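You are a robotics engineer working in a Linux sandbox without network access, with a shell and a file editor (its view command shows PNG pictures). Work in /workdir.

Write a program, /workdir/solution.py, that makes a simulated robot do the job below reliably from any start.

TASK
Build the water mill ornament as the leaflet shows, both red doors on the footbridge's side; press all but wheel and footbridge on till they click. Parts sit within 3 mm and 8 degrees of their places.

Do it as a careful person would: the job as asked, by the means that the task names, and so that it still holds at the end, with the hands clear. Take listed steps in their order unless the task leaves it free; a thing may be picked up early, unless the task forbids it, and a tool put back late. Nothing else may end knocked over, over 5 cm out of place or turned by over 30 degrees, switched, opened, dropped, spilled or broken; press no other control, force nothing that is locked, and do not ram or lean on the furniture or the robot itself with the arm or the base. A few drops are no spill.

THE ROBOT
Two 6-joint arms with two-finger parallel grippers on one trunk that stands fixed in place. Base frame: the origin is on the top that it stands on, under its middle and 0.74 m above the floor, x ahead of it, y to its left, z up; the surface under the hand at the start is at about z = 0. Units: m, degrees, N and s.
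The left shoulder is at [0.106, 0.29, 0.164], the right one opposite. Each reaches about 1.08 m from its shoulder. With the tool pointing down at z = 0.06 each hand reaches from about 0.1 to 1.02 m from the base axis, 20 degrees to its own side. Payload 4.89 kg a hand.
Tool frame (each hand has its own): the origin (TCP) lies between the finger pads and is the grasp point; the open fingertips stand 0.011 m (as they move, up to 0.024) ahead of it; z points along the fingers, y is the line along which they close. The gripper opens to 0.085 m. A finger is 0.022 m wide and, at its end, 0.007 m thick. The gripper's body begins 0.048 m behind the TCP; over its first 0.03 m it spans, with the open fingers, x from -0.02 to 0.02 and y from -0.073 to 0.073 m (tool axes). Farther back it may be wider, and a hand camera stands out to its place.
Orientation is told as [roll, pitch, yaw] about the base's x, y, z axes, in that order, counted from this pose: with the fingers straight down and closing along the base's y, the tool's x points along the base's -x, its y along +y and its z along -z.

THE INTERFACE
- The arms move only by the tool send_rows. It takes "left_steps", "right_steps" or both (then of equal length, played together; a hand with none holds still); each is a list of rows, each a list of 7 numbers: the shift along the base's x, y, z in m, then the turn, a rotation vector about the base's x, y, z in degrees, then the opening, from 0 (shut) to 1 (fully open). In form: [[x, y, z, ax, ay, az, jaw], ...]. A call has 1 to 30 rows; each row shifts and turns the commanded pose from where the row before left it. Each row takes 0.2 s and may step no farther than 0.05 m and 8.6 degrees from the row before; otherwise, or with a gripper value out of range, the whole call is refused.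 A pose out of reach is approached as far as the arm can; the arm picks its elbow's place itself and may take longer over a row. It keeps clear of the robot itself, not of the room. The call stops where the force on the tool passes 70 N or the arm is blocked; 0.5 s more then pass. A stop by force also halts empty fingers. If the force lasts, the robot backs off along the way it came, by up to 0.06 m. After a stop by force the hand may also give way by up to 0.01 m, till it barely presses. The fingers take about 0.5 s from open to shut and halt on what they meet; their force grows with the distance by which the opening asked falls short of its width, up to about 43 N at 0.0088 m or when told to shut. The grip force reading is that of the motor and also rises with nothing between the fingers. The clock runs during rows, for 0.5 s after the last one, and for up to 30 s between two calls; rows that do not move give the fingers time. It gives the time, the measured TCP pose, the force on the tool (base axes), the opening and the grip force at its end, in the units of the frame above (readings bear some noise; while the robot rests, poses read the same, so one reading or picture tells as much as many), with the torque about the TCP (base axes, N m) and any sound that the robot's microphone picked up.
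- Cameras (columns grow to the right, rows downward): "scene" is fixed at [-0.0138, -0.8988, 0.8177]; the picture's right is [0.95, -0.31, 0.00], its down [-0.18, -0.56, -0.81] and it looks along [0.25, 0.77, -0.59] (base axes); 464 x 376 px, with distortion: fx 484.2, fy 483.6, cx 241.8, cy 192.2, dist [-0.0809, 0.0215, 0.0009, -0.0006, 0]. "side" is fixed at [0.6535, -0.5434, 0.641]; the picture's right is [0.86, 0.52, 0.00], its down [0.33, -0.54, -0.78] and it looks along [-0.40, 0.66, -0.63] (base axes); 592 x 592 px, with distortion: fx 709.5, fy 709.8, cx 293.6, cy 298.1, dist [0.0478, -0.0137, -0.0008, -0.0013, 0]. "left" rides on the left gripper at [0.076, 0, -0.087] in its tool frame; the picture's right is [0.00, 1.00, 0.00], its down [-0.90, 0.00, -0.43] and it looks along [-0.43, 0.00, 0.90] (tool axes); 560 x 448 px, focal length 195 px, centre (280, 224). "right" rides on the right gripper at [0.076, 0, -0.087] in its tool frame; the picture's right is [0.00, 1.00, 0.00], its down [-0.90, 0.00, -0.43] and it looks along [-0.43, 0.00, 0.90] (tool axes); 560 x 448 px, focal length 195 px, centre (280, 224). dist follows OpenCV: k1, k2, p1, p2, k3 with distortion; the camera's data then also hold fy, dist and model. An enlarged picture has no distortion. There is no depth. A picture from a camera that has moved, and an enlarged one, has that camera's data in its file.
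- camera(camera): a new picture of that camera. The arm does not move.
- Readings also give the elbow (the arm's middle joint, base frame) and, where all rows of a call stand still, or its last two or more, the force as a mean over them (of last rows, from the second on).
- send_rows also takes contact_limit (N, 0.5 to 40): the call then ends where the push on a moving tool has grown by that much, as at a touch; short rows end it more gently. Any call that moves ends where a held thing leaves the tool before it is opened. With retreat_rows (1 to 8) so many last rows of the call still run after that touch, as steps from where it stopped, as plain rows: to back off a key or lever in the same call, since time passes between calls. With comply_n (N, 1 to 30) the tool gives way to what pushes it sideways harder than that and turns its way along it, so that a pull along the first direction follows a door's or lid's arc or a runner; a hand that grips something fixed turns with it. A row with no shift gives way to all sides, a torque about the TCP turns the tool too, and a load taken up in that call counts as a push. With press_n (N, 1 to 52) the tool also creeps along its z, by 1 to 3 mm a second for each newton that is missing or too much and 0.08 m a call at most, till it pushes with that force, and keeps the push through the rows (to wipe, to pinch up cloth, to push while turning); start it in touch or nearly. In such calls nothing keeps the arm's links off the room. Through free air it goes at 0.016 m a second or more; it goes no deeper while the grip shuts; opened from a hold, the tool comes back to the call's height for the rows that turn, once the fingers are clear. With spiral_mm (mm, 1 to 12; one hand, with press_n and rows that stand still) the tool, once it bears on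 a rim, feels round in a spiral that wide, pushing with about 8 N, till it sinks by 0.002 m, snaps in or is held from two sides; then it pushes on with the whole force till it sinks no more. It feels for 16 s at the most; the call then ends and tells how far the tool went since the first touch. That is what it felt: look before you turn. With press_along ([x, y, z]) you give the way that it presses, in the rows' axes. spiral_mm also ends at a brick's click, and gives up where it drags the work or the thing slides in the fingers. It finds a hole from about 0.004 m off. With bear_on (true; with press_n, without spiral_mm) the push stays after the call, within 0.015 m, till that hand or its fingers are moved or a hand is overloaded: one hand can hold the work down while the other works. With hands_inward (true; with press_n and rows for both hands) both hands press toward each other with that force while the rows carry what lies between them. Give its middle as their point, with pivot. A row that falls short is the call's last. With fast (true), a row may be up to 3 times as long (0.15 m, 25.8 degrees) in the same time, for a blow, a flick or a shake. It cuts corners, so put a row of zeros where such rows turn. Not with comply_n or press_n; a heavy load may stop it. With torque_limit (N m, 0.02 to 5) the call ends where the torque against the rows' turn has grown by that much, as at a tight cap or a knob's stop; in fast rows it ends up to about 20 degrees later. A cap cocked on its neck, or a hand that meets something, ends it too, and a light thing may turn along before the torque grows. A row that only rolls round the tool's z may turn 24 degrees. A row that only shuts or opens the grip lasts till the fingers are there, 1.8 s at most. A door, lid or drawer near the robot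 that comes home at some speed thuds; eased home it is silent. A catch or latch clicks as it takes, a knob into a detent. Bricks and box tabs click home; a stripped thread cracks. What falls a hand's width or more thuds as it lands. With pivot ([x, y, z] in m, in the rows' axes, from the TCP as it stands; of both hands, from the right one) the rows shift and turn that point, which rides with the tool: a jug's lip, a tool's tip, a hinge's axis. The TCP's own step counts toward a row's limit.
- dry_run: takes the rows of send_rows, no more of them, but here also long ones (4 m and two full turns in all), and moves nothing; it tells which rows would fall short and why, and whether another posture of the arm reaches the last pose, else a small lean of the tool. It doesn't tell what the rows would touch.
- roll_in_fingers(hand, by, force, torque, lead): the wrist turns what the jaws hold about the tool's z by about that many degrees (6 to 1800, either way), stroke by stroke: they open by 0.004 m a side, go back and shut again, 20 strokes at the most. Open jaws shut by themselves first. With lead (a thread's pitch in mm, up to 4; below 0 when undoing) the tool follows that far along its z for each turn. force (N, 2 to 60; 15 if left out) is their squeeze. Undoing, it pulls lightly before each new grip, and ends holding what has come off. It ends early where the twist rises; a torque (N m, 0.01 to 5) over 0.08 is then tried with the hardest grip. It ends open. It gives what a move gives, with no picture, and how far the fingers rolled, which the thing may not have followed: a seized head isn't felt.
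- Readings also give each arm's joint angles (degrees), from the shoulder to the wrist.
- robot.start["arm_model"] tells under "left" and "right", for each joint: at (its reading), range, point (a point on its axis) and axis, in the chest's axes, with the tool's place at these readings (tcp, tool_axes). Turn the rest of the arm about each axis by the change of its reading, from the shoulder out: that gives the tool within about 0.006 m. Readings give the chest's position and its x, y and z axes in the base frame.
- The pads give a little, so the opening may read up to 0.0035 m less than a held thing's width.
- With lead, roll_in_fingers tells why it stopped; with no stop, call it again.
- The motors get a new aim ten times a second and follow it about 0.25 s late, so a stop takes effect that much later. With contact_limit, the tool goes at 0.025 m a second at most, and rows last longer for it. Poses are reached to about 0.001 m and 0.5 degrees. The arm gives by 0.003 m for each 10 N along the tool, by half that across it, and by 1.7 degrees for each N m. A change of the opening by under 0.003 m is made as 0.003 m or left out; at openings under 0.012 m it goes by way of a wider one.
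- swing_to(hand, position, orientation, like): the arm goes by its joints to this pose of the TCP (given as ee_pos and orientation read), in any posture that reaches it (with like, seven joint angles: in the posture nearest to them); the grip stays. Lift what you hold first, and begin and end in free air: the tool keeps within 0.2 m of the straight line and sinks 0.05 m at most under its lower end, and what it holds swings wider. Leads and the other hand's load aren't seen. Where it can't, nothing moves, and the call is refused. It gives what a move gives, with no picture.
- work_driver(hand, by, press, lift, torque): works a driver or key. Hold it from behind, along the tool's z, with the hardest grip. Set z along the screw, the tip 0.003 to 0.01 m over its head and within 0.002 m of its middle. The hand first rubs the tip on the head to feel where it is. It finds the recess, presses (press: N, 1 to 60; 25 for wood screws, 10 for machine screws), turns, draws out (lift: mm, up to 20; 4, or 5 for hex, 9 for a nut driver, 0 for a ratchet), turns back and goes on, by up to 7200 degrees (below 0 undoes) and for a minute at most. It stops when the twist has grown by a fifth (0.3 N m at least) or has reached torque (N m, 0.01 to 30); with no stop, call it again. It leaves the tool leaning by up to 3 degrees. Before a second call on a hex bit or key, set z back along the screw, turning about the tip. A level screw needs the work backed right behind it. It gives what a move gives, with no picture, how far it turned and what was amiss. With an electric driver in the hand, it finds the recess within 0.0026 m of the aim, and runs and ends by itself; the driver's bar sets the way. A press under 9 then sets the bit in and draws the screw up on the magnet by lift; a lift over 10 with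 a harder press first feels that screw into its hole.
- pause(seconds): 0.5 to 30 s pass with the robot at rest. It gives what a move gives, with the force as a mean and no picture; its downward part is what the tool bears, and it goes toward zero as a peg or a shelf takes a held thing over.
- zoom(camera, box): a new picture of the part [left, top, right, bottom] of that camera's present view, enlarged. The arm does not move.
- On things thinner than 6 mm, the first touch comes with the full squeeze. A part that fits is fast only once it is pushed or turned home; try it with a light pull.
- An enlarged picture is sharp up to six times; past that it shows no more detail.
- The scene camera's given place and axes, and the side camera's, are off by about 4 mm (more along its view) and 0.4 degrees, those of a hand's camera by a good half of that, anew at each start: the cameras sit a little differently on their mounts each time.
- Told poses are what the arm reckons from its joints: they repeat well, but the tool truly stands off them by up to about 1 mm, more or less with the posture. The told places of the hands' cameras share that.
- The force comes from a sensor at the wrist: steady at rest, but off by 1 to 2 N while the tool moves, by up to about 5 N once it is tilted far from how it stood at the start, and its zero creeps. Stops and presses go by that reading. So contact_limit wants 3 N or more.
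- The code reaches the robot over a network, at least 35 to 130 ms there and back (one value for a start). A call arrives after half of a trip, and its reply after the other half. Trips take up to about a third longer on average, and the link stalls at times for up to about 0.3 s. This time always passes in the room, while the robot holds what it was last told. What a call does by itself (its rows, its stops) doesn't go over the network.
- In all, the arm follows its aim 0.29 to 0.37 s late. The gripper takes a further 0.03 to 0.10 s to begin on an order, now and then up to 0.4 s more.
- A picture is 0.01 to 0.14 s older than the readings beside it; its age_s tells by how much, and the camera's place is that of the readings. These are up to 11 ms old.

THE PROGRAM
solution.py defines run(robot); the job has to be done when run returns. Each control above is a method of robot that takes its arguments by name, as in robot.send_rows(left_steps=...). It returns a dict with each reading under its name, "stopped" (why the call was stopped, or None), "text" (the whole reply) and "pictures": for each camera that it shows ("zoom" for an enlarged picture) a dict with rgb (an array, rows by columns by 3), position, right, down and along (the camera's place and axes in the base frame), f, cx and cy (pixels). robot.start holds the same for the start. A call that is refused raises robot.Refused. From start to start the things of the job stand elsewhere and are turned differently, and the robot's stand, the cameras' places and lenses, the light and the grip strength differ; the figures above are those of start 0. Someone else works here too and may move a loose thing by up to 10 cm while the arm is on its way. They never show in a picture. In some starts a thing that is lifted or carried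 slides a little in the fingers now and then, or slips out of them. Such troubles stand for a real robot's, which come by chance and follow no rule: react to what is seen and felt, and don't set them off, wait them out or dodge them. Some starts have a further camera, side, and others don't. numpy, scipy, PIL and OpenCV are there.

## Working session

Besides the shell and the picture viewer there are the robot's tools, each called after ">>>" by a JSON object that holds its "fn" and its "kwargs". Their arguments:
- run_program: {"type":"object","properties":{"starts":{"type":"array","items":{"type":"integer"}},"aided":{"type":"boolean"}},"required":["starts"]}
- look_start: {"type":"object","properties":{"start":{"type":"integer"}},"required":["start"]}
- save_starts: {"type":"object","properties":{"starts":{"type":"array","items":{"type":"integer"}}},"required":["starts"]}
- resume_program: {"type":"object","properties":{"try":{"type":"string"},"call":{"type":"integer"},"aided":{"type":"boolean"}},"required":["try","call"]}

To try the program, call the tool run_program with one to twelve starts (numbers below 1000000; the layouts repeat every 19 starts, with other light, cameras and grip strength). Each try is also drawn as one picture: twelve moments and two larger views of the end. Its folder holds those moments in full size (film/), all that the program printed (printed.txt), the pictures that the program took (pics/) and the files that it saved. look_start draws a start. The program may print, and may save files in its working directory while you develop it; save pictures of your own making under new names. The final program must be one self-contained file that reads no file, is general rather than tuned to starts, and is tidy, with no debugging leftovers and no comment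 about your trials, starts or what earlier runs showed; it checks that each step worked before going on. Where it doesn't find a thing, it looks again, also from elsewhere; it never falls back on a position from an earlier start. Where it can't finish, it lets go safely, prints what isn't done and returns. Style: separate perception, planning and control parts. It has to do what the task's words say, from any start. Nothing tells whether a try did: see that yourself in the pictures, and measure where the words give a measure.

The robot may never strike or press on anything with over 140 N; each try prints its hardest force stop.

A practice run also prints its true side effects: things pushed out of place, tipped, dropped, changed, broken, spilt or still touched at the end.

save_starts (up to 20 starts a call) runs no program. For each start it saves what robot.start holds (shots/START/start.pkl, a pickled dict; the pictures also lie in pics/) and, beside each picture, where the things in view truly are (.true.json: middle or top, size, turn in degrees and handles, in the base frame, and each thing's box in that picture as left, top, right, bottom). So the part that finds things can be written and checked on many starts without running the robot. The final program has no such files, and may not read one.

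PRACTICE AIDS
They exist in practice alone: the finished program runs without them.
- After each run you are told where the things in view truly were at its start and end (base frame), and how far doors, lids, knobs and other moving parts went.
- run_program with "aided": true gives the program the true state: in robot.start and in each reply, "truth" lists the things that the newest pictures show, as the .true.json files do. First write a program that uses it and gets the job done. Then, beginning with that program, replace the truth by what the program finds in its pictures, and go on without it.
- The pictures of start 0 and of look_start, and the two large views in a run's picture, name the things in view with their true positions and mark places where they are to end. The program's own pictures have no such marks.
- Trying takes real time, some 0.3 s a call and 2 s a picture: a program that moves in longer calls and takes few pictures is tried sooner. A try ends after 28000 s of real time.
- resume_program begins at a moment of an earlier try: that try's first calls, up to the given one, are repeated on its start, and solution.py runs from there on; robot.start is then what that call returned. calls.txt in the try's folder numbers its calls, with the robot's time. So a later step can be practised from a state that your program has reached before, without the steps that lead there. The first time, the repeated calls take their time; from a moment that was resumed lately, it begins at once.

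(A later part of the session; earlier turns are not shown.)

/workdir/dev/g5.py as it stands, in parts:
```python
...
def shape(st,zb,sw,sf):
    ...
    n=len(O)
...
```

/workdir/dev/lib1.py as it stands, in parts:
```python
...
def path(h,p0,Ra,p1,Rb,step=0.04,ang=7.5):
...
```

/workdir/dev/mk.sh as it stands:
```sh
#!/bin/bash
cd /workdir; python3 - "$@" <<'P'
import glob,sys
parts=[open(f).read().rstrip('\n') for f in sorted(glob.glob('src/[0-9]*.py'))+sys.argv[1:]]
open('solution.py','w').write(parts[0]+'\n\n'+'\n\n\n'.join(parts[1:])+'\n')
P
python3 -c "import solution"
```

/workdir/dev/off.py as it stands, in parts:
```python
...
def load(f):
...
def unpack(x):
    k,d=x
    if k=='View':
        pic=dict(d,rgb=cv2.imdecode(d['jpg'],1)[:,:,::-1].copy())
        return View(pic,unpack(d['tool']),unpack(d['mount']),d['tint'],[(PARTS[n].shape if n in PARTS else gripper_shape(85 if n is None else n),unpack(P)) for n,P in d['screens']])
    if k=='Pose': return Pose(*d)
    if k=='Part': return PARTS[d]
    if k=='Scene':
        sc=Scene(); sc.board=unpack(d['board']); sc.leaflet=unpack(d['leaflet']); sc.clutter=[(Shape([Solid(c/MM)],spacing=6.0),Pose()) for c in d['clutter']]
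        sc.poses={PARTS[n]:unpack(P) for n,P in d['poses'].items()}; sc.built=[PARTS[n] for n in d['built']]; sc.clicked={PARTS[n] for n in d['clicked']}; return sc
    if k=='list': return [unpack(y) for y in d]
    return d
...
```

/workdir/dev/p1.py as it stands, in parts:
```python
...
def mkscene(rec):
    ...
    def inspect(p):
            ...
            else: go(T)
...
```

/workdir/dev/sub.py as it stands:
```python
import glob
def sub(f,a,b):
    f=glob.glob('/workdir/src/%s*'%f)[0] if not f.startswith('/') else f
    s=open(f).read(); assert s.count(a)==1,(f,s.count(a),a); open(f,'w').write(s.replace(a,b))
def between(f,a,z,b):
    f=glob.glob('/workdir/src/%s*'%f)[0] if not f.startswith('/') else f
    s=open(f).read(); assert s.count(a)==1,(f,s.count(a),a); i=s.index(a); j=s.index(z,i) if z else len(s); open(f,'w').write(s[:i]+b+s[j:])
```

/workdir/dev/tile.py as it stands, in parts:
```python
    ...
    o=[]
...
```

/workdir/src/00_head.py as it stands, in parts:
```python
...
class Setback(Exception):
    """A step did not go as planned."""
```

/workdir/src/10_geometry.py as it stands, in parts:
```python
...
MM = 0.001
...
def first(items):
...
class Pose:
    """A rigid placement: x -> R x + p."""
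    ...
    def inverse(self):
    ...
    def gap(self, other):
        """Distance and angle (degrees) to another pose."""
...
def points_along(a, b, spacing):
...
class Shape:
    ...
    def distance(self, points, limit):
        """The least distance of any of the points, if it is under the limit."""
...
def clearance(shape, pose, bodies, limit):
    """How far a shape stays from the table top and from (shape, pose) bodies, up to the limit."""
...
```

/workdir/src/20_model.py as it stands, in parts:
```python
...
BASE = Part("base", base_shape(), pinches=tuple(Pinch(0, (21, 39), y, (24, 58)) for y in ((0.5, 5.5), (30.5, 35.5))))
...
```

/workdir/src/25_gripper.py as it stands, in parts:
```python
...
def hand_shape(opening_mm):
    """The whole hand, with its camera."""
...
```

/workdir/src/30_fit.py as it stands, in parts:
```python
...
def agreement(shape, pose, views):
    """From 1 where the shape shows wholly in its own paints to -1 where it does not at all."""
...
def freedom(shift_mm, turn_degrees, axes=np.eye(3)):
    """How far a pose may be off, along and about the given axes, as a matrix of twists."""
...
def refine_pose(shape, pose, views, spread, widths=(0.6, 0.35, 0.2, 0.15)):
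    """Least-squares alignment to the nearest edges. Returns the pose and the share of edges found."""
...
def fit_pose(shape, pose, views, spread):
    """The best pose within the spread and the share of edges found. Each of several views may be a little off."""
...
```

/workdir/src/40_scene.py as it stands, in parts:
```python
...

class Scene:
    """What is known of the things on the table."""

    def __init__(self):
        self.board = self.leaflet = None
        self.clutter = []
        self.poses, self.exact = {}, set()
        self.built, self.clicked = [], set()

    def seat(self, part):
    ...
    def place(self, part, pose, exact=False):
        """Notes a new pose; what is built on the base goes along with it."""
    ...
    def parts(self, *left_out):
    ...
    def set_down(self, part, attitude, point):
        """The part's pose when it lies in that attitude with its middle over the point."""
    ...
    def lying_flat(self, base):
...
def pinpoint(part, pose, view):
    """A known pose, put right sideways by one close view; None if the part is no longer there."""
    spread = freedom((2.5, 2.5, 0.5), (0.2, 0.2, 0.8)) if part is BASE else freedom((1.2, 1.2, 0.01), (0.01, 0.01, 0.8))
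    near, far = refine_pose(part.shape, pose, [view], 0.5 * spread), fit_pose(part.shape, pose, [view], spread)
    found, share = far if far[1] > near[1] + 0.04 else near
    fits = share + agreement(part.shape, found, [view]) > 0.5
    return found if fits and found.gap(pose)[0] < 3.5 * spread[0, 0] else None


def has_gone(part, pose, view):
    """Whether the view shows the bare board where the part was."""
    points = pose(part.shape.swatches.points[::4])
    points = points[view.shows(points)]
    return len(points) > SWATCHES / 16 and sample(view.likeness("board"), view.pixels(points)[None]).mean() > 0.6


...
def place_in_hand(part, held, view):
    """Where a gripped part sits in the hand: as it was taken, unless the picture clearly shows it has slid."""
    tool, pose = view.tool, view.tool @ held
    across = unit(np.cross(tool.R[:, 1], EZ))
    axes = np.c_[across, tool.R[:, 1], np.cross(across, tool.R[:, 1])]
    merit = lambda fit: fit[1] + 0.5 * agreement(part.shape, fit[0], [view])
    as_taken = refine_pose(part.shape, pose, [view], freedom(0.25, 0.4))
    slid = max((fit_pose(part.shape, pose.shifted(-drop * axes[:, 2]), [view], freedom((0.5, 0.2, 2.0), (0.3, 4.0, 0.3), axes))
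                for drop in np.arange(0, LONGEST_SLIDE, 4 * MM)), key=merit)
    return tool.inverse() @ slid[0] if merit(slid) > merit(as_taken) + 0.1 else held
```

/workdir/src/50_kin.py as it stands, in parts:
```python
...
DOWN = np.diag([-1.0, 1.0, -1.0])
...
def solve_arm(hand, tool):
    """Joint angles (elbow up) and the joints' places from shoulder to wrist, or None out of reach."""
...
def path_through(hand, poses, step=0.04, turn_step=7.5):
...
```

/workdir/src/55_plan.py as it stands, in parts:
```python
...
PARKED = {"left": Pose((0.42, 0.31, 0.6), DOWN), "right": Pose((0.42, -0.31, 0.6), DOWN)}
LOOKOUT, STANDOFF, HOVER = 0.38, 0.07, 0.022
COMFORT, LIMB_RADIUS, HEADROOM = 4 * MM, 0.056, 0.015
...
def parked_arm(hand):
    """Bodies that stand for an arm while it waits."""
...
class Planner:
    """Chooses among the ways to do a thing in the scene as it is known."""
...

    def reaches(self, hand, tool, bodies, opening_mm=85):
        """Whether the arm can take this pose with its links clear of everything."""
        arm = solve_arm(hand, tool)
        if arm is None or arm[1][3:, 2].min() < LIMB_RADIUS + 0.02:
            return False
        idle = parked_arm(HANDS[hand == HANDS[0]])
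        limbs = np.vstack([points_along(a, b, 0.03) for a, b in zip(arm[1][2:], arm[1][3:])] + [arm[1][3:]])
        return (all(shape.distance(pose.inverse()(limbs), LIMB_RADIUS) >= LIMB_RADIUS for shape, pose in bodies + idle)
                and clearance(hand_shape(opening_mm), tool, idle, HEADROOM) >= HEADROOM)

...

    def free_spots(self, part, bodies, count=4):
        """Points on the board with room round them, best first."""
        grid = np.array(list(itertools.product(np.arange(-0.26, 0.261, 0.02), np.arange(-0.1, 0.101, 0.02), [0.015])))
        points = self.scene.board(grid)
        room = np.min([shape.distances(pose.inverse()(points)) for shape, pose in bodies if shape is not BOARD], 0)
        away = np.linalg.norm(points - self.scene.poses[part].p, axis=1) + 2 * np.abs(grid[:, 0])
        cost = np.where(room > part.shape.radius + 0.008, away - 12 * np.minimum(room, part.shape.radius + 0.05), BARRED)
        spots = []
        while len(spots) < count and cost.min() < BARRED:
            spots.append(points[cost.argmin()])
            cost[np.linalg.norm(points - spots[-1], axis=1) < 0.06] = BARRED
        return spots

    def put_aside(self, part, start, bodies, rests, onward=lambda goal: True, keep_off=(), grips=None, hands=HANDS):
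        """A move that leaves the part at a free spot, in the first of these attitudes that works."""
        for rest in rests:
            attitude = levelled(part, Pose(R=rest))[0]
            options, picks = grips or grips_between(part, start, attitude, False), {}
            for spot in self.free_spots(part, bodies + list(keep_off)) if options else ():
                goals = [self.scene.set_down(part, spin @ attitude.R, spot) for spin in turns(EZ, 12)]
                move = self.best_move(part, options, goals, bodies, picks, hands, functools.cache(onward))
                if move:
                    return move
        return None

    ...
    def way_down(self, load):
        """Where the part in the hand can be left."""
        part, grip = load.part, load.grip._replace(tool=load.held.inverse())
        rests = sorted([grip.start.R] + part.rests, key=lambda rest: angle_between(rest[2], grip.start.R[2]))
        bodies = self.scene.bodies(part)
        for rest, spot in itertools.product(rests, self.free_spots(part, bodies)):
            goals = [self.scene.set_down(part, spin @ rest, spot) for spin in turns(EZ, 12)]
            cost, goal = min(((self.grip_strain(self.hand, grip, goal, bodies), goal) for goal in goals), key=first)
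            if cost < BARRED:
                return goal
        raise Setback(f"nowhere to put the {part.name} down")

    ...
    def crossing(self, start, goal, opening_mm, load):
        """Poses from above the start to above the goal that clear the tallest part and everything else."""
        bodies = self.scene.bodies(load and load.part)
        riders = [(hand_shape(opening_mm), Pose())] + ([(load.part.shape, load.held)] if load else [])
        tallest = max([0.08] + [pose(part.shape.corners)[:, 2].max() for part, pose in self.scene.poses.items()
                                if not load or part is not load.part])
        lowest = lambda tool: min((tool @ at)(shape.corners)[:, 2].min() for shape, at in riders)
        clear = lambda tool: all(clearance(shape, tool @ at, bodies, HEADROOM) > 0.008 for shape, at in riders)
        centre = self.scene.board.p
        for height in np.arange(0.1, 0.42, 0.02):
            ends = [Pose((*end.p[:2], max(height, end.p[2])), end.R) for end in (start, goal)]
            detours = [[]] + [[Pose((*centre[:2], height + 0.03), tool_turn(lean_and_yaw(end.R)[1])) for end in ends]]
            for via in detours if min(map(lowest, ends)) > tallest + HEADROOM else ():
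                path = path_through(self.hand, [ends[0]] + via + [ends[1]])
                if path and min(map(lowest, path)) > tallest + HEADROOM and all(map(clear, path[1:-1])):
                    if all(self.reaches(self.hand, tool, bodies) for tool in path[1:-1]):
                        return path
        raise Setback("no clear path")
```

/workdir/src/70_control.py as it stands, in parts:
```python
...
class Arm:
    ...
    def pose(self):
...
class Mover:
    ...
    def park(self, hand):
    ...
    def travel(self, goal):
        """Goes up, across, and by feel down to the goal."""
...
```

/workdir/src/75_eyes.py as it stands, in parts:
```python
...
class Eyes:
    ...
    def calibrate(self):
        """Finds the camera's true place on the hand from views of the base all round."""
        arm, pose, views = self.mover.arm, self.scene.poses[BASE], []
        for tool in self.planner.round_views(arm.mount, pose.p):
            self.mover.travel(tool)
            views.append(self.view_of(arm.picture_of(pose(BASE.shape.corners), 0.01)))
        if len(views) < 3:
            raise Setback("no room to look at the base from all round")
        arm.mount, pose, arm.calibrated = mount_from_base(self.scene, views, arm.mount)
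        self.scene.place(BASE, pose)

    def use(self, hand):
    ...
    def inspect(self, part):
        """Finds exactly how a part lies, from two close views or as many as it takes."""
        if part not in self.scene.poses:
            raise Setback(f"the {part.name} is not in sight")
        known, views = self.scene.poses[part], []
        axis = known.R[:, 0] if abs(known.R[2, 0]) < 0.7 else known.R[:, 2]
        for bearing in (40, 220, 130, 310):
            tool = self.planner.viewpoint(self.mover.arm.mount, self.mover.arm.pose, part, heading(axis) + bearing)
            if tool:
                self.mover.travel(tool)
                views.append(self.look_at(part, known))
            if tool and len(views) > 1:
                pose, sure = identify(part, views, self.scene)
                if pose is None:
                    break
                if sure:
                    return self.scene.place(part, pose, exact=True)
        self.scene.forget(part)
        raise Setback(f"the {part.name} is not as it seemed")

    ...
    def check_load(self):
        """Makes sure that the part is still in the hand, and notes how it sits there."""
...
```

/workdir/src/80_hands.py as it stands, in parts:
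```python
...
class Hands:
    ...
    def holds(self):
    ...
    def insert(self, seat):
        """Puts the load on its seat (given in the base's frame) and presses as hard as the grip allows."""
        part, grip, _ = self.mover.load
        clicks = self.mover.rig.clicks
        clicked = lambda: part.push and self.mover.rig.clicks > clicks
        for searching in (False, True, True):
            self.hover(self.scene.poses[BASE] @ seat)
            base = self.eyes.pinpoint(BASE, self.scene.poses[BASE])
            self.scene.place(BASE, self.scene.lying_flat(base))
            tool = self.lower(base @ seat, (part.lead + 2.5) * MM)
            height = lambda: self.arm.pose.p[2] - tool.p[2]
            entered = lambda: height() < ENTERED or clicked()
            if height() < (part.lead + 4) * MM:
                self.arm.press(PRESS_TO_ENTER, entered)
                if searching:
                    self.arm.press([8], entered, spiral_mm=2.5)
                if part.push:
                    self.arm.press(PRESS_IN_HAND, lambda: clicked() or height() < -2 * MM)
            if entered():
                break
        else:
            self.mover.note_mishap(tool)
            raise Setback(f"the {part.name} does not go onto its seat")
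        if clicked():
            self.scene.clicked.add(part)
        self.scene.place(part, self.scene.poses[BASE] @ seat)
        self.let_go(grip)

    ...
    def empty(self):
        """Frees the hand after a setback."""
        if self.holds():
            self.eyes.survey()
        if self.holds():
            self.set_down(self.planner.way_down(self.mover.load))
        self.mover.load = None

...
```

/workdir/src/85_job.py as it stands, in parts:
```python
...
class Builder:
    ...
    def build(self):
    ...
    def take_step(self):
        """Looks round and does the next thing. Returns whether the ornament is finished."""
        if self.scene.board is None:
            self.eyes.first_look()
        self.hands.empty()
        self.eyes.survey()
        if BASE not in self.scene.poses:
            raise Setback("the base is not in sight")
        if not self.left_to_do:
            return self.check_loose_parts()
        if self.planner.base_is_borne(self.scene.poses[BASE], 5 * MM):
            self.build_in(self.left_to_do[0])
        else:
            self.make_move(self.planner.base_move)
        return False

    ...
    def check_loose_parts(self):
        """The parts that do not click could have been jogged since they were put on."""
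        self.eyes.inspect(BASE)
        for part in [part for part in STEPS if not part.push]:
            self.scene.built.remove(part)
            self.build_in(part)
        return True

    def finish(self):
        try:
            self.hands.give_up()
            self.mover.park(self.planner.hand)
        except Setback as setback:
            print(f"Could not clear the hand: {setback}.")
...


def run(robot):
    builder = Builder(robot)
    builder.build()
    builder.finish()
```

```bash
cd /workdir/dev; python3 - <<'E'
from sub import *
between('40','    spread = freedom((2.5, 2.5, 0.5)','def has_gone','''    spread = freedom((1.5, 1.5, 0.01), (0.01, 0.01, 0.8))
    near, far = refine_pose(part.shape, pose, [view], spread), fit_pose(part.shape, pose, [view], spread)
    found, share = far if far[1] > near[1] + 0.04 else near
    fits = share + agreement(part.shape, found, [view]) > 0.5
    return found if fits and found.gap(pose)[0] < 4.5 * MM else None


''')
sub('40','merit(as_taken) + 0.1 else','merit(as_taken) + 0.13 else')
sub('40','''class Scene:
''','''class Whereabouts(dict):
    """The poses of the parts that have been found."""

    def __missing__(self, part):
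        raise Setback(f"the {part.name} is not in sight")


class Scene:
''')
sub('40','self.poses, self.exact = {}, set()','self.poses, self.exact = Whereabouts(), set()')
sub('55','LOOKOUT, STANDOFF, HOVER = 0.38, 0.07, 0.022','LOOKOUT, STANDOFF, HOVER = 0.38, 0.07, 0.036')
sub('55','''    def free_spots(self, part, bodies, count=4):
        """Points on the board with room round them, best first."""''','''    def free_spots(self, part, start, bodies, count=4):
        """Points on the board with room round them, best first."""''')
sub('55','points - self.scene.poses[part].p, axis=1)','points - start.p, axis=1)')
sub('55','self.free_spots(part, bodies + list(keep_off))','self.free_spots(part, start, bodies + list(keep_off))')
sub('55','self.free_spots(part, bodies))','self.free_spots(part, grip.start, bodies))')
sub('55','''        riders = [(hand_shape(opening_mm), Pose())] + ([(load.part.shape, load.held)] if load else [])
        tallest = max([0.08] + [pose(part.shape.corners)[:, 2].max() for part, pose in self.scene.poses.items()
                                if not load or part is not load.part])
''','''        riders = [(hand_shape(opening_mm), Pose())] + ([(load.part.shape, load.held)] if load else [])
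        tallest = max([0.08] + [pose(shape.corners)[:, 2].max() for shape, pose in self.scene.parts(load and load.part)])
        tallest += 0.02 if load else 0.0
''')
sub('75','self.scene.place(BASE, pose)\n','self.scene.place(BASE, pose, exact=True)\n')
sub('75','''        if part not in self.scene.poses:
            raise Setback(f"the {part.name} is not in sight")
        known, views''','''        known, views''')
sub('80','''            base = self.eyes.pinpoint(BASE, self.scene.poses[BASE])
            self.scene.place(BASE, self.scene.lying_flat(base))
''','''            base = self.eyes.pinpoint(BASE, self.scene.lying_flat(self.scene.poses[BASE]))
            self.scene.place(BASE, base, exact=True)
''')
sub('80','''        if self.holds():
            self.set_down(self.planner.way_down''','''        if self.holds():
            self.eyes.check_load()
            self.set_down(self.planner.way_down''')
sub('85','''        if BASE not in self.scene.poses:
            raise Setback("the base is not in sight")
''','''        if BASE not in self.scene.exact:
            self.eyes.inspect(BASE)
''')
sub('85','''        self.eyes.inspect(BASE)
        for part in [part''','''        for part in [part''')
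sub('85','''            self.mover.park(self.planner.hand)
''','''            if self.scene.board is not None:
                self.mover.travel(PARKED[self.planner.hand])
''')
sub('85','''    builder.build()
    builder.finish()''','''    try:
        builder.build()
    finally:
        builder.finish()''')
E
sed -i "s/sc.poses={PARTS\[n\]:unpack(P) for n,P in d\['poses'\].items()}/sc.poses=Whereabouts({PARTS[n]:unpack(P) for n,P in d['poses'].items()})/" off.py; cat p1.py; cat t1.py | head -40
```

```text
from off import *
import time,traceback
PARTS={p.name:p for p in [BASE,WHEEL_REST]+STEPS}
def mkscene(rec):
    poses,b,l,cl=rec; sc=Scene(); sc.board=Pose(*b); sc.leaflet=Pose(*l); sc.clutter=[(Shape([Solid(c/MM)],spacing=6.0),Pose()) for c in cl]
    for n,P in poses.items():
        p=PARTS[n]; P=Pose(*P)
        if p is not WHEEL and not (p is BASE and angle_between(P.R[:,2],EZ)>3) and not(n=='stone storey' and angle_between(P.R[:,2],EZ)>6):
            rest=min([r@a@s@sp for r in p.rests for a in p.alike for s in p.same for sp in p.spins] if p in STEPS else [np.eye(3)],key=lambda r:angle_between(r[2],P.R[2]))
            P=sc.set_down(p,swing(P.R@rest[2],EZ)@P.R,P(p.shape.middle))
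        sc.poses[p]=P
    return sc
MOUNT=Pose((0.076,0,-0.087),CAMERA_AXES)
def lean(T): return angle_between(T.R[:,2],-EZ)
def dry(sc,verbose=True):
    pl=Planner(sc); out=[]; cur=[Pose(sc.board.p+(0.01,0,LOOKOUT),DOWN)]
    def go(T,op=85,load=None):
        try: path=pl.crossing(cur[0],T,op,load)
        except Setback: print(ps(cur[0]),ps(T),[solve_arm(pl.hand,x)[0].round() for x in (cur[0],T)]); raise
        if path_through(pl.hand,[cur[0],path[0]]) is None or path_through(pl.hand,[path[-1],T]) is None: out.append('!!LEG')
        cur[0]=T
    def inspect(p):
        k=sc.poses[p]; axis=k.R[:,0] if abs(k.R[2,0])<.7 else k.R[:,2]
        for b in (40,220,130,310):
            T=pl.viewpoint(MOUNT,cur[0],p,heading(axis)+b)
            if T is None: out.append('!!view')
            else: go(T)
    def use(h):
        if h!=pl.hand:
            go(PARKED[pl.hand]); pl.hand=h; cur[0]=PARKED[h]; out.append('<'+h+'>'); go(Pose(sc.board.p+(0.01,0,LOOKOUT),DOWN)); cal()
    def cal():
        vs=pl.round_views(MOUNT,sc.poses[BASE].p)
        if len(vs)<4: out.append('!!cal%d'%len(vs))
        for T in vs: go(T)
    def do(m):
        use(m.hand); g=m.grip; T=g.start@g.tool; U=m.goal@g.tool
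        out.append('%s(%.1f %.0f/%.0f)'%(m.part.name[:3],m.cost,lean(T),lean(U)))
        go(T.backed(STANDOFF),round(g.width+2*g.gap)); cur[0]=T.shifted(.02*EZ); sc.poses.pop(m.part)
        if m.part is not BASE: go(U.shifted(HOVER*EZ),round(g.width),Load(m.part,g,g.tool.inverse()))
        sc.place(m.part,m.goal); cur[0]=U.backed(STANDOFF)
    t0=time.time()
    try:
        cal()
        for k in range(4):
            if pl.base_is_borne(sc.poses[BASE],5*MM): break
            s=sc.poses[BASE]; m=pl.base_move(); do(m)
            if m.part is BASE: out.append('d%.0f/%.0f'%(s.gap(m.goal)[0]*1e3,s.gap(m.goal)[1]))
        for p in STEPS:
            for k in range(6):
                inspect(p)
                if sc.is_seated(p): break
                do(pl.next_move(p))
            if p.push:
                h,T=pl.pressing_pose(p)
                if h!=pl.hand or lean(T)>1: out.append('press:%s%.0f'%(h[0],lean(T)))
                sc.clicked.add(p)
            sc.built.append(p); go(Pose(sc.board.p+(0.01,0,LOOKOUT),DOWN))
    except Setback as e: out.append('!!SETBACK %s %s'%(e,traceback.format_exc().splitlines()[-7:-3] if verbose else ''))
    return ' '.join(out)+' %.0fs'%(time.time()-t0)
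if __name__=='__main__':
    scs=pickle.load(open('scenes.pkl','rb'))
    for k in (sys.argv[1:] or scs): print(k,dry(mkscene(scs[k])),flush=True)
from off import *
import time
TN={'base':'ornament rock base','stone storey':'stone mill storey','timbered storey':'timbered mill storey','roof':'mill roof','wheel':'mill wheel','air stone':'air stone','green plant':'green plastic plant','red plant':'red plastic plant','wheel rest':'wooden wheel rest'}
def survey(d,verbose=True):
    w=load(d+'/v001*.pkl'); w.tint=np.float32(find_tint(w)); b0=find_board(w)
    v=load(d+'/v002*.pkl'); v.tint=w.tint; v.screens=[(gripper_shape(85),v.tool)]; t=pickle.load(open(d+'/truth.pkl','rb'))
    sc=Scene(); sc.board=find_board(v); sc.leaflet=find_leaflet(v,sc.board); w.screens=[(gripper_shape(85),w.tool)]; sc.clutter=find_clutter(w,b0)
    tb=t['blue project board']; tl=t['water mill leaflet']
    out=[d[-2:],'board %.0f/%.0f'%(np.linalg.norm(b0.p[:2]-tb['centre'][:2])*1e3,np.linalg.norm(sc.board.p[:2]-tb['centre'][:2])*1e3),'leaf %s %.0f'%(np.round((sc.leaflet([0,.0965,0])-tl['centre'])[:2]*1e3),heading(sc.leaflet.R[:,0])-tl['yaw'])]
    t0=time.time()
    for p in [BASE,WHEEL_REST]+STEPS:
        P=locate(p,v,sc); tt=t[TN.get(p.name,p.name)]
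        if P is None: out.append(p.name[:5]+' NONE'); continue
        sc.poses[p]=P; e=np.linalg.norm(P(p.shape.middle)-tt['centre'])*1e3
        out.append('%s %.0f/%.0f/%.2f'%(p.name[:3],e,angle_between(P.R[:,2],EZ)-tt['tilt'],refine_pose(p.shape,P,[v],freedom(.3,.3))[1]+.5*agreement(p.shape,P,[v])-.3))
    if verbose: print(' '.join(out),len(sc.clutter),'%.1fs'%(time.time()-t0))
    return sc,v
if __name__=='__main__':
    ims=[]; scs={}
    for d in sorted(glob.glob('/workdir/runs/01[23]_start*')):
        sc,v=survey(d)
        scs[d[-2:]]=({p.name:(P.p,P.R) for p,P in sc.poses.items()},(sc.board.p,sc.board.R),(sc.leaflet.p,sc.leaflet.R),[s.corners for s,_ in sc.clutter])
        v.screens=[]; ims.append(draw(v,sc.bodies()[1:]))
    pickle.dump(scs,open('/workdir/dev/scenes.pkl','wb'))
    for k in range(0,len(ims),4): tile(ims[k:k+4],'/workdir/view/s%d.png'%(k//4),2,0.75)
```

```bash
cd /workdir/dev; export OMP_NUM_THREADS=1; python3 t1.py 2>&1 | cut -c1-250 > a.out & python3 p1.py 31 | cut -c1-400; wait; cat a.out
```

```text
[272.50 27.85 379.70] rpy 180.00 0.00 180.00 [207.77 370.28 186.23] rpy 180.00 0.00 180.00 [array([49., -2., 87., 85., 90., 49.]), array([70., 45., 50., 95., 90., 70.])]
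31 air(7.1 30/60) air(1.6 0/0) whe(1.1 0/0) !!SETBACK no clear path ['    else: go(T)', '          ~~^^^', '  File "/workdir/dev/p1.py", line 18, in go', '    try: path=pl.crossing(cur[0],T,op,load)'] 3s
25 board 1/1 leaf [1. 0.] 0 bas 4/1/0.42 whe 3/2/0.15 air 1/4/0.42 whe 5/0/0.31 sto 1/1/0.48 tim 2/2/0.52 roo 1/1/0.49 chi 1/1/0.26 foo 1/2/0.39 gre 1/0/0.60 red 1/-4/0.46 1 9.2s
19 board 3/4 leaf [3. 1.] 0 bas 7/1/0.46 whe 3/2/0.18 air 3/5/0.34 whe 5/1/0.36 sto 3/1/0.59 tim 3/1/0.54 roo 2/0/0.57 chi 4/-0/0.13 foo 2/1/0.38 gre 2/-2/0.51 red 2/0/0.31 1 3.2s
20 board 1/0 leaf [1. 1.] 1 bas 4/0/0.52 whe 2/3/0.13 air 2/-1/0.40 whe 13/7/0.52 sto 1/0/0.53 tim 2/2/0.63 roo 1/0/0.55 chi 2/5/0.34 foo 2/2/0.43 gre 1/-0/0.64 red 1/-0/0.57 1 3.5s
22 board 2/2 leaf [ 3. -1.] 0 bas 3/1/0.43 whe 4/3/0.22 air 2/-1/0.30 whe 5/2/0.46 sto 1/1/0.65 tim 1/1/0.57 roo 2/1/0.51 chi 2/-0/0.21 foo 3/1/0.39 gre 4/-4/0.34 red 2/1/0.37 1 5.3s
23 board 2/3 leaf [4. 0.] -0 bas 6/1/0.43 whe 3/2/0.15 air 3/-5/0.36 whe 1/1/0.39 sto 3/1/0.57 tim 3/1/0.52 roo 4/1/0.52 chi 7/1/0.15 foo 4/1/0.44 gre 2/-2/0.54 red 4/-1/0.51 1 6.7s
24 board 3/5 leaf [1. 1.] -0 bas 7/1/0.38 whe 3/2/0.19 air 1/2/0.32 whe 4/3/0.33 sto 3/0/0.45 tim 3/0/0.53 roo 2/1/0.47 chi 1/-4/0.22 foo 2/1/0.39 gre 2/-4/0.36 red 3/0/0.45 1 6.8s
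26 board 3/3 leaf [1. 0.] 0 bas 6/1/0.46 whe 3/3/0.17 air 3/0/0.40 whe 6/0/0.39 sto 3/1/0.59 tim 3/2/0.55 roo 2/0/0.57 chi 2/1/0.29 foo 2/1/0.29 gre 1/-5/0.38 red 2/-3/0.39 1 4.0s
27 board 3/1 leaf [2. 1.] -1 bas 6/1/0.48 whe 2/2/0.21 air 3/-1/0.35 whe 2/1/0.42 sto 3/0/0.61 tim 3/2/0.61 roo 3/1/0.57 chi 2/3/0.36 foo 1/3/0.29 gre 1/-1/0.58 red 2/-2/0.53 1 3.8s
28 board 1/1 leaf [1. 1.] -0 bas 4/2/0.46 whe 4/3/0.17 air 3/4/0.29 whe 3/2/0.46 sto 1/0/0.53 tim 2/1/0.57 roo 2/0/0.48 chi 4/1/0.12 foo 3/1/0.38 gre 3/-9/0.35 red 2/-1/0.55 1 3.8s
29 board 1/1 leaf [ 2. -1.] 0 bas 4/-1/0.42 whe 4/3/0.19 air 2/-3/0.36 whe 2/3/0.40 sto 5/1/0.57 tim 5/2/0.59 roo 4/0/0.64 chi 3/5/0.25 foo 4/3/0.59 gre 2/-2/0.49 red 4/-2/0.45 1 3.7s
31 board 1/1 leaf [3. 1.] -0 bas 5/0/0.37 whe 2/2/0.16 air 1/-1/0.33 whe 3/2/0.29 sto 9/-9/0.33 tim 1/1/0.48 roo 1/0/0.49 chi 1/0/0.29 foo 1/1/0.23 gre 1/-0/0.44 red 2/-0/0.47 1 4.0s
33 board 3/4 leaf [ 4. -2.] -0 bas 5/1/0.48 whe 4/2/0.17 air 3/-7/0.31 whe 6/2/0.33 sto 2/1/0.53 tim 3/1/0.60 roo 3/0/0.55 chi 3/-2/0.41 foo 4/1/0.50 gre 3/-3/0.52 red 4/1/0.50 1 3.8s
34 board 2/3 leaf [ 1. -3.] 0 bas 7/1/0.47 whe 2/3/0.20 air 3/1/0.34 whe 3/2/0.43 sto 3/2/0.52 tim 4/2/0.53 roo 3/1/0.57 chi 2/3/0.35 foo 4/1/0.36 gre 5/5/0.35 red 3/-2/0.43 1 3.7s
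```

```bash
cd /workdir/dev; export OMP_NUM_THREADS=1; cat > g9.py <<'E'
from p1 import *
sc=mkscene(pickle.load(open('scenes.pkl','rb'))['31']); pl=Planner(sc)
A=Pose((.2725,.02785,.3797),DOWN); B=Pose((.20777,.37028,.18623),DOWN)
bodies=sc.bodies()
for h in (0.1,0.24,0.3):
  for T in path_through('right',[A,Pose((*B.p[:2],max(h,B.p[2])),B.R)]):
    arm=solve_arm('right',T); limbs=np.vstack([points_along(a, b, 0.03) for a, b in zip(arm[1][2:], arm[1][3:])] + [arm[1][3:]])
    idle=parked_arm('left')
    print(T.p,[round(s.distance(p.inverse()(limbs),.2)*1000) for s,p in bodies[:1]+idle],round(clearance(hand_shape(85),T,idle,.1)*1000),round(clearance(hand_shape(85),T,bodies,.1)*1000))
E
python3 g9.py
```

```text
[0.2725 0.0278 0.3797] [145, 196, 200] 100 100
[0.266  0.0621 0.3604] [143, 177, 168] 100 100
[0.2596 0.0963 0.341 ] [140, 164, 148] 100 100
[0.2531 0.1306 0.3217] [137, 145, 149] 82 94
[0.2466 0.1648 0.3023] [134, 131, 135] 49 93
[0.2401 0.1991 0.283 ] [126, 109, 154] 31 100
[0.2337 0.2333 0.2636] [120, 95, 152] 25 100
[0.2272 0.2676 0.2443] [114, 90, 130] 17 100
[0.2207 0.3018 0.2249] [108, 84, 121] 9 100
[0.2142 0.336  0.2056] [102, 77, 137] 0 100
[0.2078 0.3703 0.1862] [107, 71, 127] 21 86
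[0.2725 0.0278 0.3797] [145, 196, 200] 100 100
[0.266  0.0621 0.3657] [143, 177, 166] 100 100
[0.2596 0.0963 0.3518] [140, 165, 146] 100 100
[0.2531 0.1306 0.3378] [137, 145, 149] 82 94
[0.2466 0.1648 0.3238] [133, 131, 133] 49 93
[0.2401 0.1991 0.3098] [126, 112, 127] 35 100
[0.2337 0.2333 0.2959] [119, 99, 141] 27 100
[0.2272 0.2676 0.2819] [113, 94, 127] 21 100
[0.2207 0.3018 0.2679] [107, 88, 110] 13 100
[0.2142 0.336  0.254 ] [102, 83, 113] 5 100
[0.2078 0.3703 0.24  ] [107, 77, 117] 22 100
[0.2725 0.0278 0.3797] [145, 196, 200] 100 100
[0.2653 0.0659 0.3708] [142, 176, 161] 100 100
[0.2581 0.1039 0.362 ] [139, 161, 148] 100 99
[0.2509 0.142  0.3531] [136, 140, 151] 71 92
[0.2437 0.18   0.3443] [133, 124, 118] 40 100
[0.2365 0.2181 0.3354] [126, 105, 102] 33 100
[0.2293 0.2561 0.3266] [117, 100, 110] 26 100
[0.2222 0.2942 0.3177] [107, 78, 110] 20 100
[0.215  0.3322 0.3089] [102, 76, 106] 12 100
[0.2078 0.3703 0.3   ] [110, 71, 109] 22 100
```

```bash
cd /workdir/dev; export OMP_NUM_THREADS=1; python3 - <<'E'
from sub import *
sub('55','''    def reaches(self, hand, tool, bodies, opening_mm=85):
        """Whether the arm can take this pose with its links clear of everything."""''','''    def reaches(self, hand, tool, bodies, berth=0.045):
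        """Whether the arm can take this pose with its links clear of everything and its hand clear of the other arm."""''')
sub('55','clearance(hand_shape(opening_mm), tool, idle, HEADROOM) >= HEADROOM)','clearance(hand_shape(85), tool, idle, berth) >= min(berth, HEADROOM + tool.p[2]))')
sub('55','self.reaches(self.hand, tool, bodies) for tool in path[1:-1]','self.reaches(self.hand, tool, bodies, HEADROOM) for tool in path[1:-1]')
E
grep -n "def clearance" -A9 ../src/10*
```

```text
196:def clearance(shape, pose, bodies, limit):
197-    """How far a shape stays from the table top and from (shape, pose) bodies, up to the limit."""
198-    least = min(limit, pose(shape.corners)[:, 2].min())
199-    for other, other_pose in bodies:
200-        into = other_pose.inverse() @ pose
201-        if np.linalg.norm(into(shape.middle) - other.middle) < shape.radius + other.radius + limit:
202-            least = min(least, other.distance(into(shape.skin), limit), shape.distance(into.inverse()(other.skin), limit))
203-    return least
```

```bash
cd /workdir/dev; export OMP_NUM_THREADS=1; python3 - <<'E'
from sub import *
between('10','def clearance(',None,'''def separation(shape, pose, bodies, limit):
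    """How far a shape stays from (shape, pose) bodies, up to the limit."""
    least = limit
    for other, other_pose in bodies:
        into = other_pose.inverse() @ pose
        if np.linalg.norm(into(shape.middle) - other.middle) < shape.radius + other.radius + limit:
            least = min(least, other.distance(into(shape.skin), limit), shape.distance(into.inverse()(other.skin), limit))
    return least


def clearance(shape, pose, bodies, limit):
    """The same, with the table top among the bodies."""
    return min(pose(shape.corners)[:, 2].min(), separation(shape, pose, bodies, limit))
''')
sub('55','clearance(hand_shape(85), tool, idle, berth) >= min(berth, HEADROOM + tool.p[2]))','separation(hand_shape(85), tool, idle, berth) >= berth)')
E
(python3 p1.py > p1.out 2>&1 &); cd ..; bash dev/mk.sh dev/log.py; rm -f log.txt; echo ok
```

```text
ok
```

>>> {"fn": "run_program", "kwargs": {"starts": [2,27], "aided": true}}

```text
start 2: the program ran to its end; ended at 2084 s after 1037 calls; force stops 0; side effects: none; picture: runs/017_start2/film.png
truly, at the start (base frame, m): ornament rock base middle [0.304, 0.051, 0.038], turned -90.0 degrees; mill wheel middle [0.284, -0.148, 0.047], turned -90.0 degrees; footbridge middle [0.384, -0.153, 0.019], turned -90.0 degrees; air stone middle [0.492, 0.094, 0.016], turned -145.0 degrees; stone mill storey middle [0.353, 0.281, 0.032], turned -174.0 degrees; timbered mill storey middle [0.436, 0.254, 0.029], turned -46.0 degrees; mill roof middle [0.434, 0.168, 0.03], turned -90.0 degrees; chimney pot middle [0.342, -0.143, 0.016], turned 102.0 degrees; green plastic plant middle [0.472, -0.032, 0.015], turned 37.0 degrees; red plastic plant middle [0.448, -0.078, 0.015], turned -2.0 degrees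; orange towel middle [0.439, 0.519, 0.022], its own corners [[0.529, 0.53, 0.003], [0.446, 0.619, 0.003], [0.355, 0.63, 0.022], [0.358, 0.391, 0.005]], 30% lying open; water mill leaflet middle [0.645, 0.056, 0.133], turned -90.0 degrees; wooden wheel rest middle [0.284, -0.148, 0.031], turned -90.0 degrees; blue project board middle [0.354, 0.052, 0.005], turned -90.0 degrees
truly, at the end (base frame, m): ornament rock base middle [0.305, 0.051, 0.038], turned -90.0 degrees; mill wheel middle [0.324, 0.021, 0.061], turned -90.0 degrees; footbridge middle [0.264, 0.017, 0.037], turned -89.0 degrees; air stone middle [0.328, -0.022, 0.038], turned 12.0 degrees; stone mill storey middle [0.324, 0.082, 0.05], turned -90.0 degrees; timbered mill storey middle [0.324, 0.082, 0.087], turned -91.0 degrees; mill roof middle [0.324, 0.082, 0.122], turned -90.0 degrees; chimney pot middle [0.325, 0.098, 0.147], turned 112.0 degrees; green plastic plant middle [0.456, 0.095, 0.015], turned 178.0 degrees; red plastic plant middle [0.448, -0.078, 0.015], turned -2.0 degrees
Setback: the right hand did not get there: stopped in row 6 (right hand): the held thing left the tool; the commanded pose is now the measured one.
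Setback: the air stone is not as it seemed.
The air stone is on.
The wheel is on.
The stone storey is on.
The timbered storey is on.
The roof is on.
The chimney pot is on.
The footbridge is on.
Setback: the green plant is not as it seemed.
Setback: the green plant is not as it seemed.
Setback: the green plant is not as it seemed.
Setback: the green plant is not as it seemed.
Setback: the green plant is not as it seemed.
Setback: the green plant is not as it seemed.
Setback: the green plant is not as it seemed.
Setback: the left hand did not get there: stopped in row 9 (left hand): the held thing left the tool; the commanded pose is now the measured one.
Setback: the green plant is not as it seemed.
Setback: something is in the way.
Not done: green plant, red plant.

start 27: the program ran to its end; ended at 1546 s after 783 calls; force stops 0; side effects: none; picture: runs/017_start27/film.png
truly, at the start (base frame, m): ornament rock base middle [0.22, 0.043, 0.038], turned -92.0 degrees; mill wheel middle [0.194, -0.156, 0.047], turned -92.0 degrees; footbridge middle [0.331, -0.13, 0.019], turned 170.0 degrees; air stone middle [0.362, 0.21, 0.016], turned -131.0 degrees; stone mill storey middle [0.332, 0.318, 0.032], turned -142.0 degrees; timbered mill storey middle [0.244, 0.227, 0.029], turned -136.0 degrees; mill roof middle [0.352, 0.155, 0.03], turned -92.0 degrees; chimney pot middle [0.251, -0.133, 0.016], turned 170.0 degrees; green plastic plant middle [0.368, -0.042, 0.015], turned -64.0 degrees; red plastic plant middle [0.355, 0.018, 0.015], turned -38.0 degrees; water mill leaflet middle [0.54, 0.062, 0.133], turned -91.0 degrees; orange towel middle [0.339, 0.519, 0.022], its own corners [[0.429, 0.531, 0.003], [0.346, 0.62, 0.003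], [0.254, 0.63, 0.022], [0.258, 0.391, 0.005]], 30% lying open; blue project board middle [0.269, 0.042, 0.005], turned -92.0 degrees; wooden wheel rest middle [0.194, -0.156, 0.031], turned -92.0 degrees
truly, at the end (base frame, m): ornament rock base middle [0.22, 0.043, 0.038], turned -92.0 degrees; mill wheel middle [0.24, 0.012, 0.061], turned -92.0 degrees; footbridge middle [0.179, 0.01, 0.037], turned 88.0 degrees; air stone middle [0.242, -0.03, 0.038], turned -68.0 degrees; stone mill storey middle [0.241, 0.074, 0.05], turned -92.0 degrees; timbered mill storey middle [0.241, 0.074, 0.087], turned -92.0 degrees; mill roof middle [0.241, 0.074, 0.122], turned -92.0 degrees; chimney pot middle [0.241, 0.09, 0.147], turned -93.0 degrees; green plastic plant middle [0.227, 0.144, 0.066], turned 80.0 degrees; red plastic plant middle [0.203, -0.06, 0.066], turned -99.0 degrees
The air stone is on.
The wheel is on.
The stone storey is on.
The timbered storey is on.
The roof is on.
The chimney pot is on.
The footbridge is on.
Setback: the green plant is not as it seemed.
The green plant is on.
Setback: something is in the way.
Setback: the red plant is not as it seemed.
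Setback: the red plant is not as it seemed.
The red plant is on.
The wheel is on.
The footbridge is on.
The water mill is built.
```

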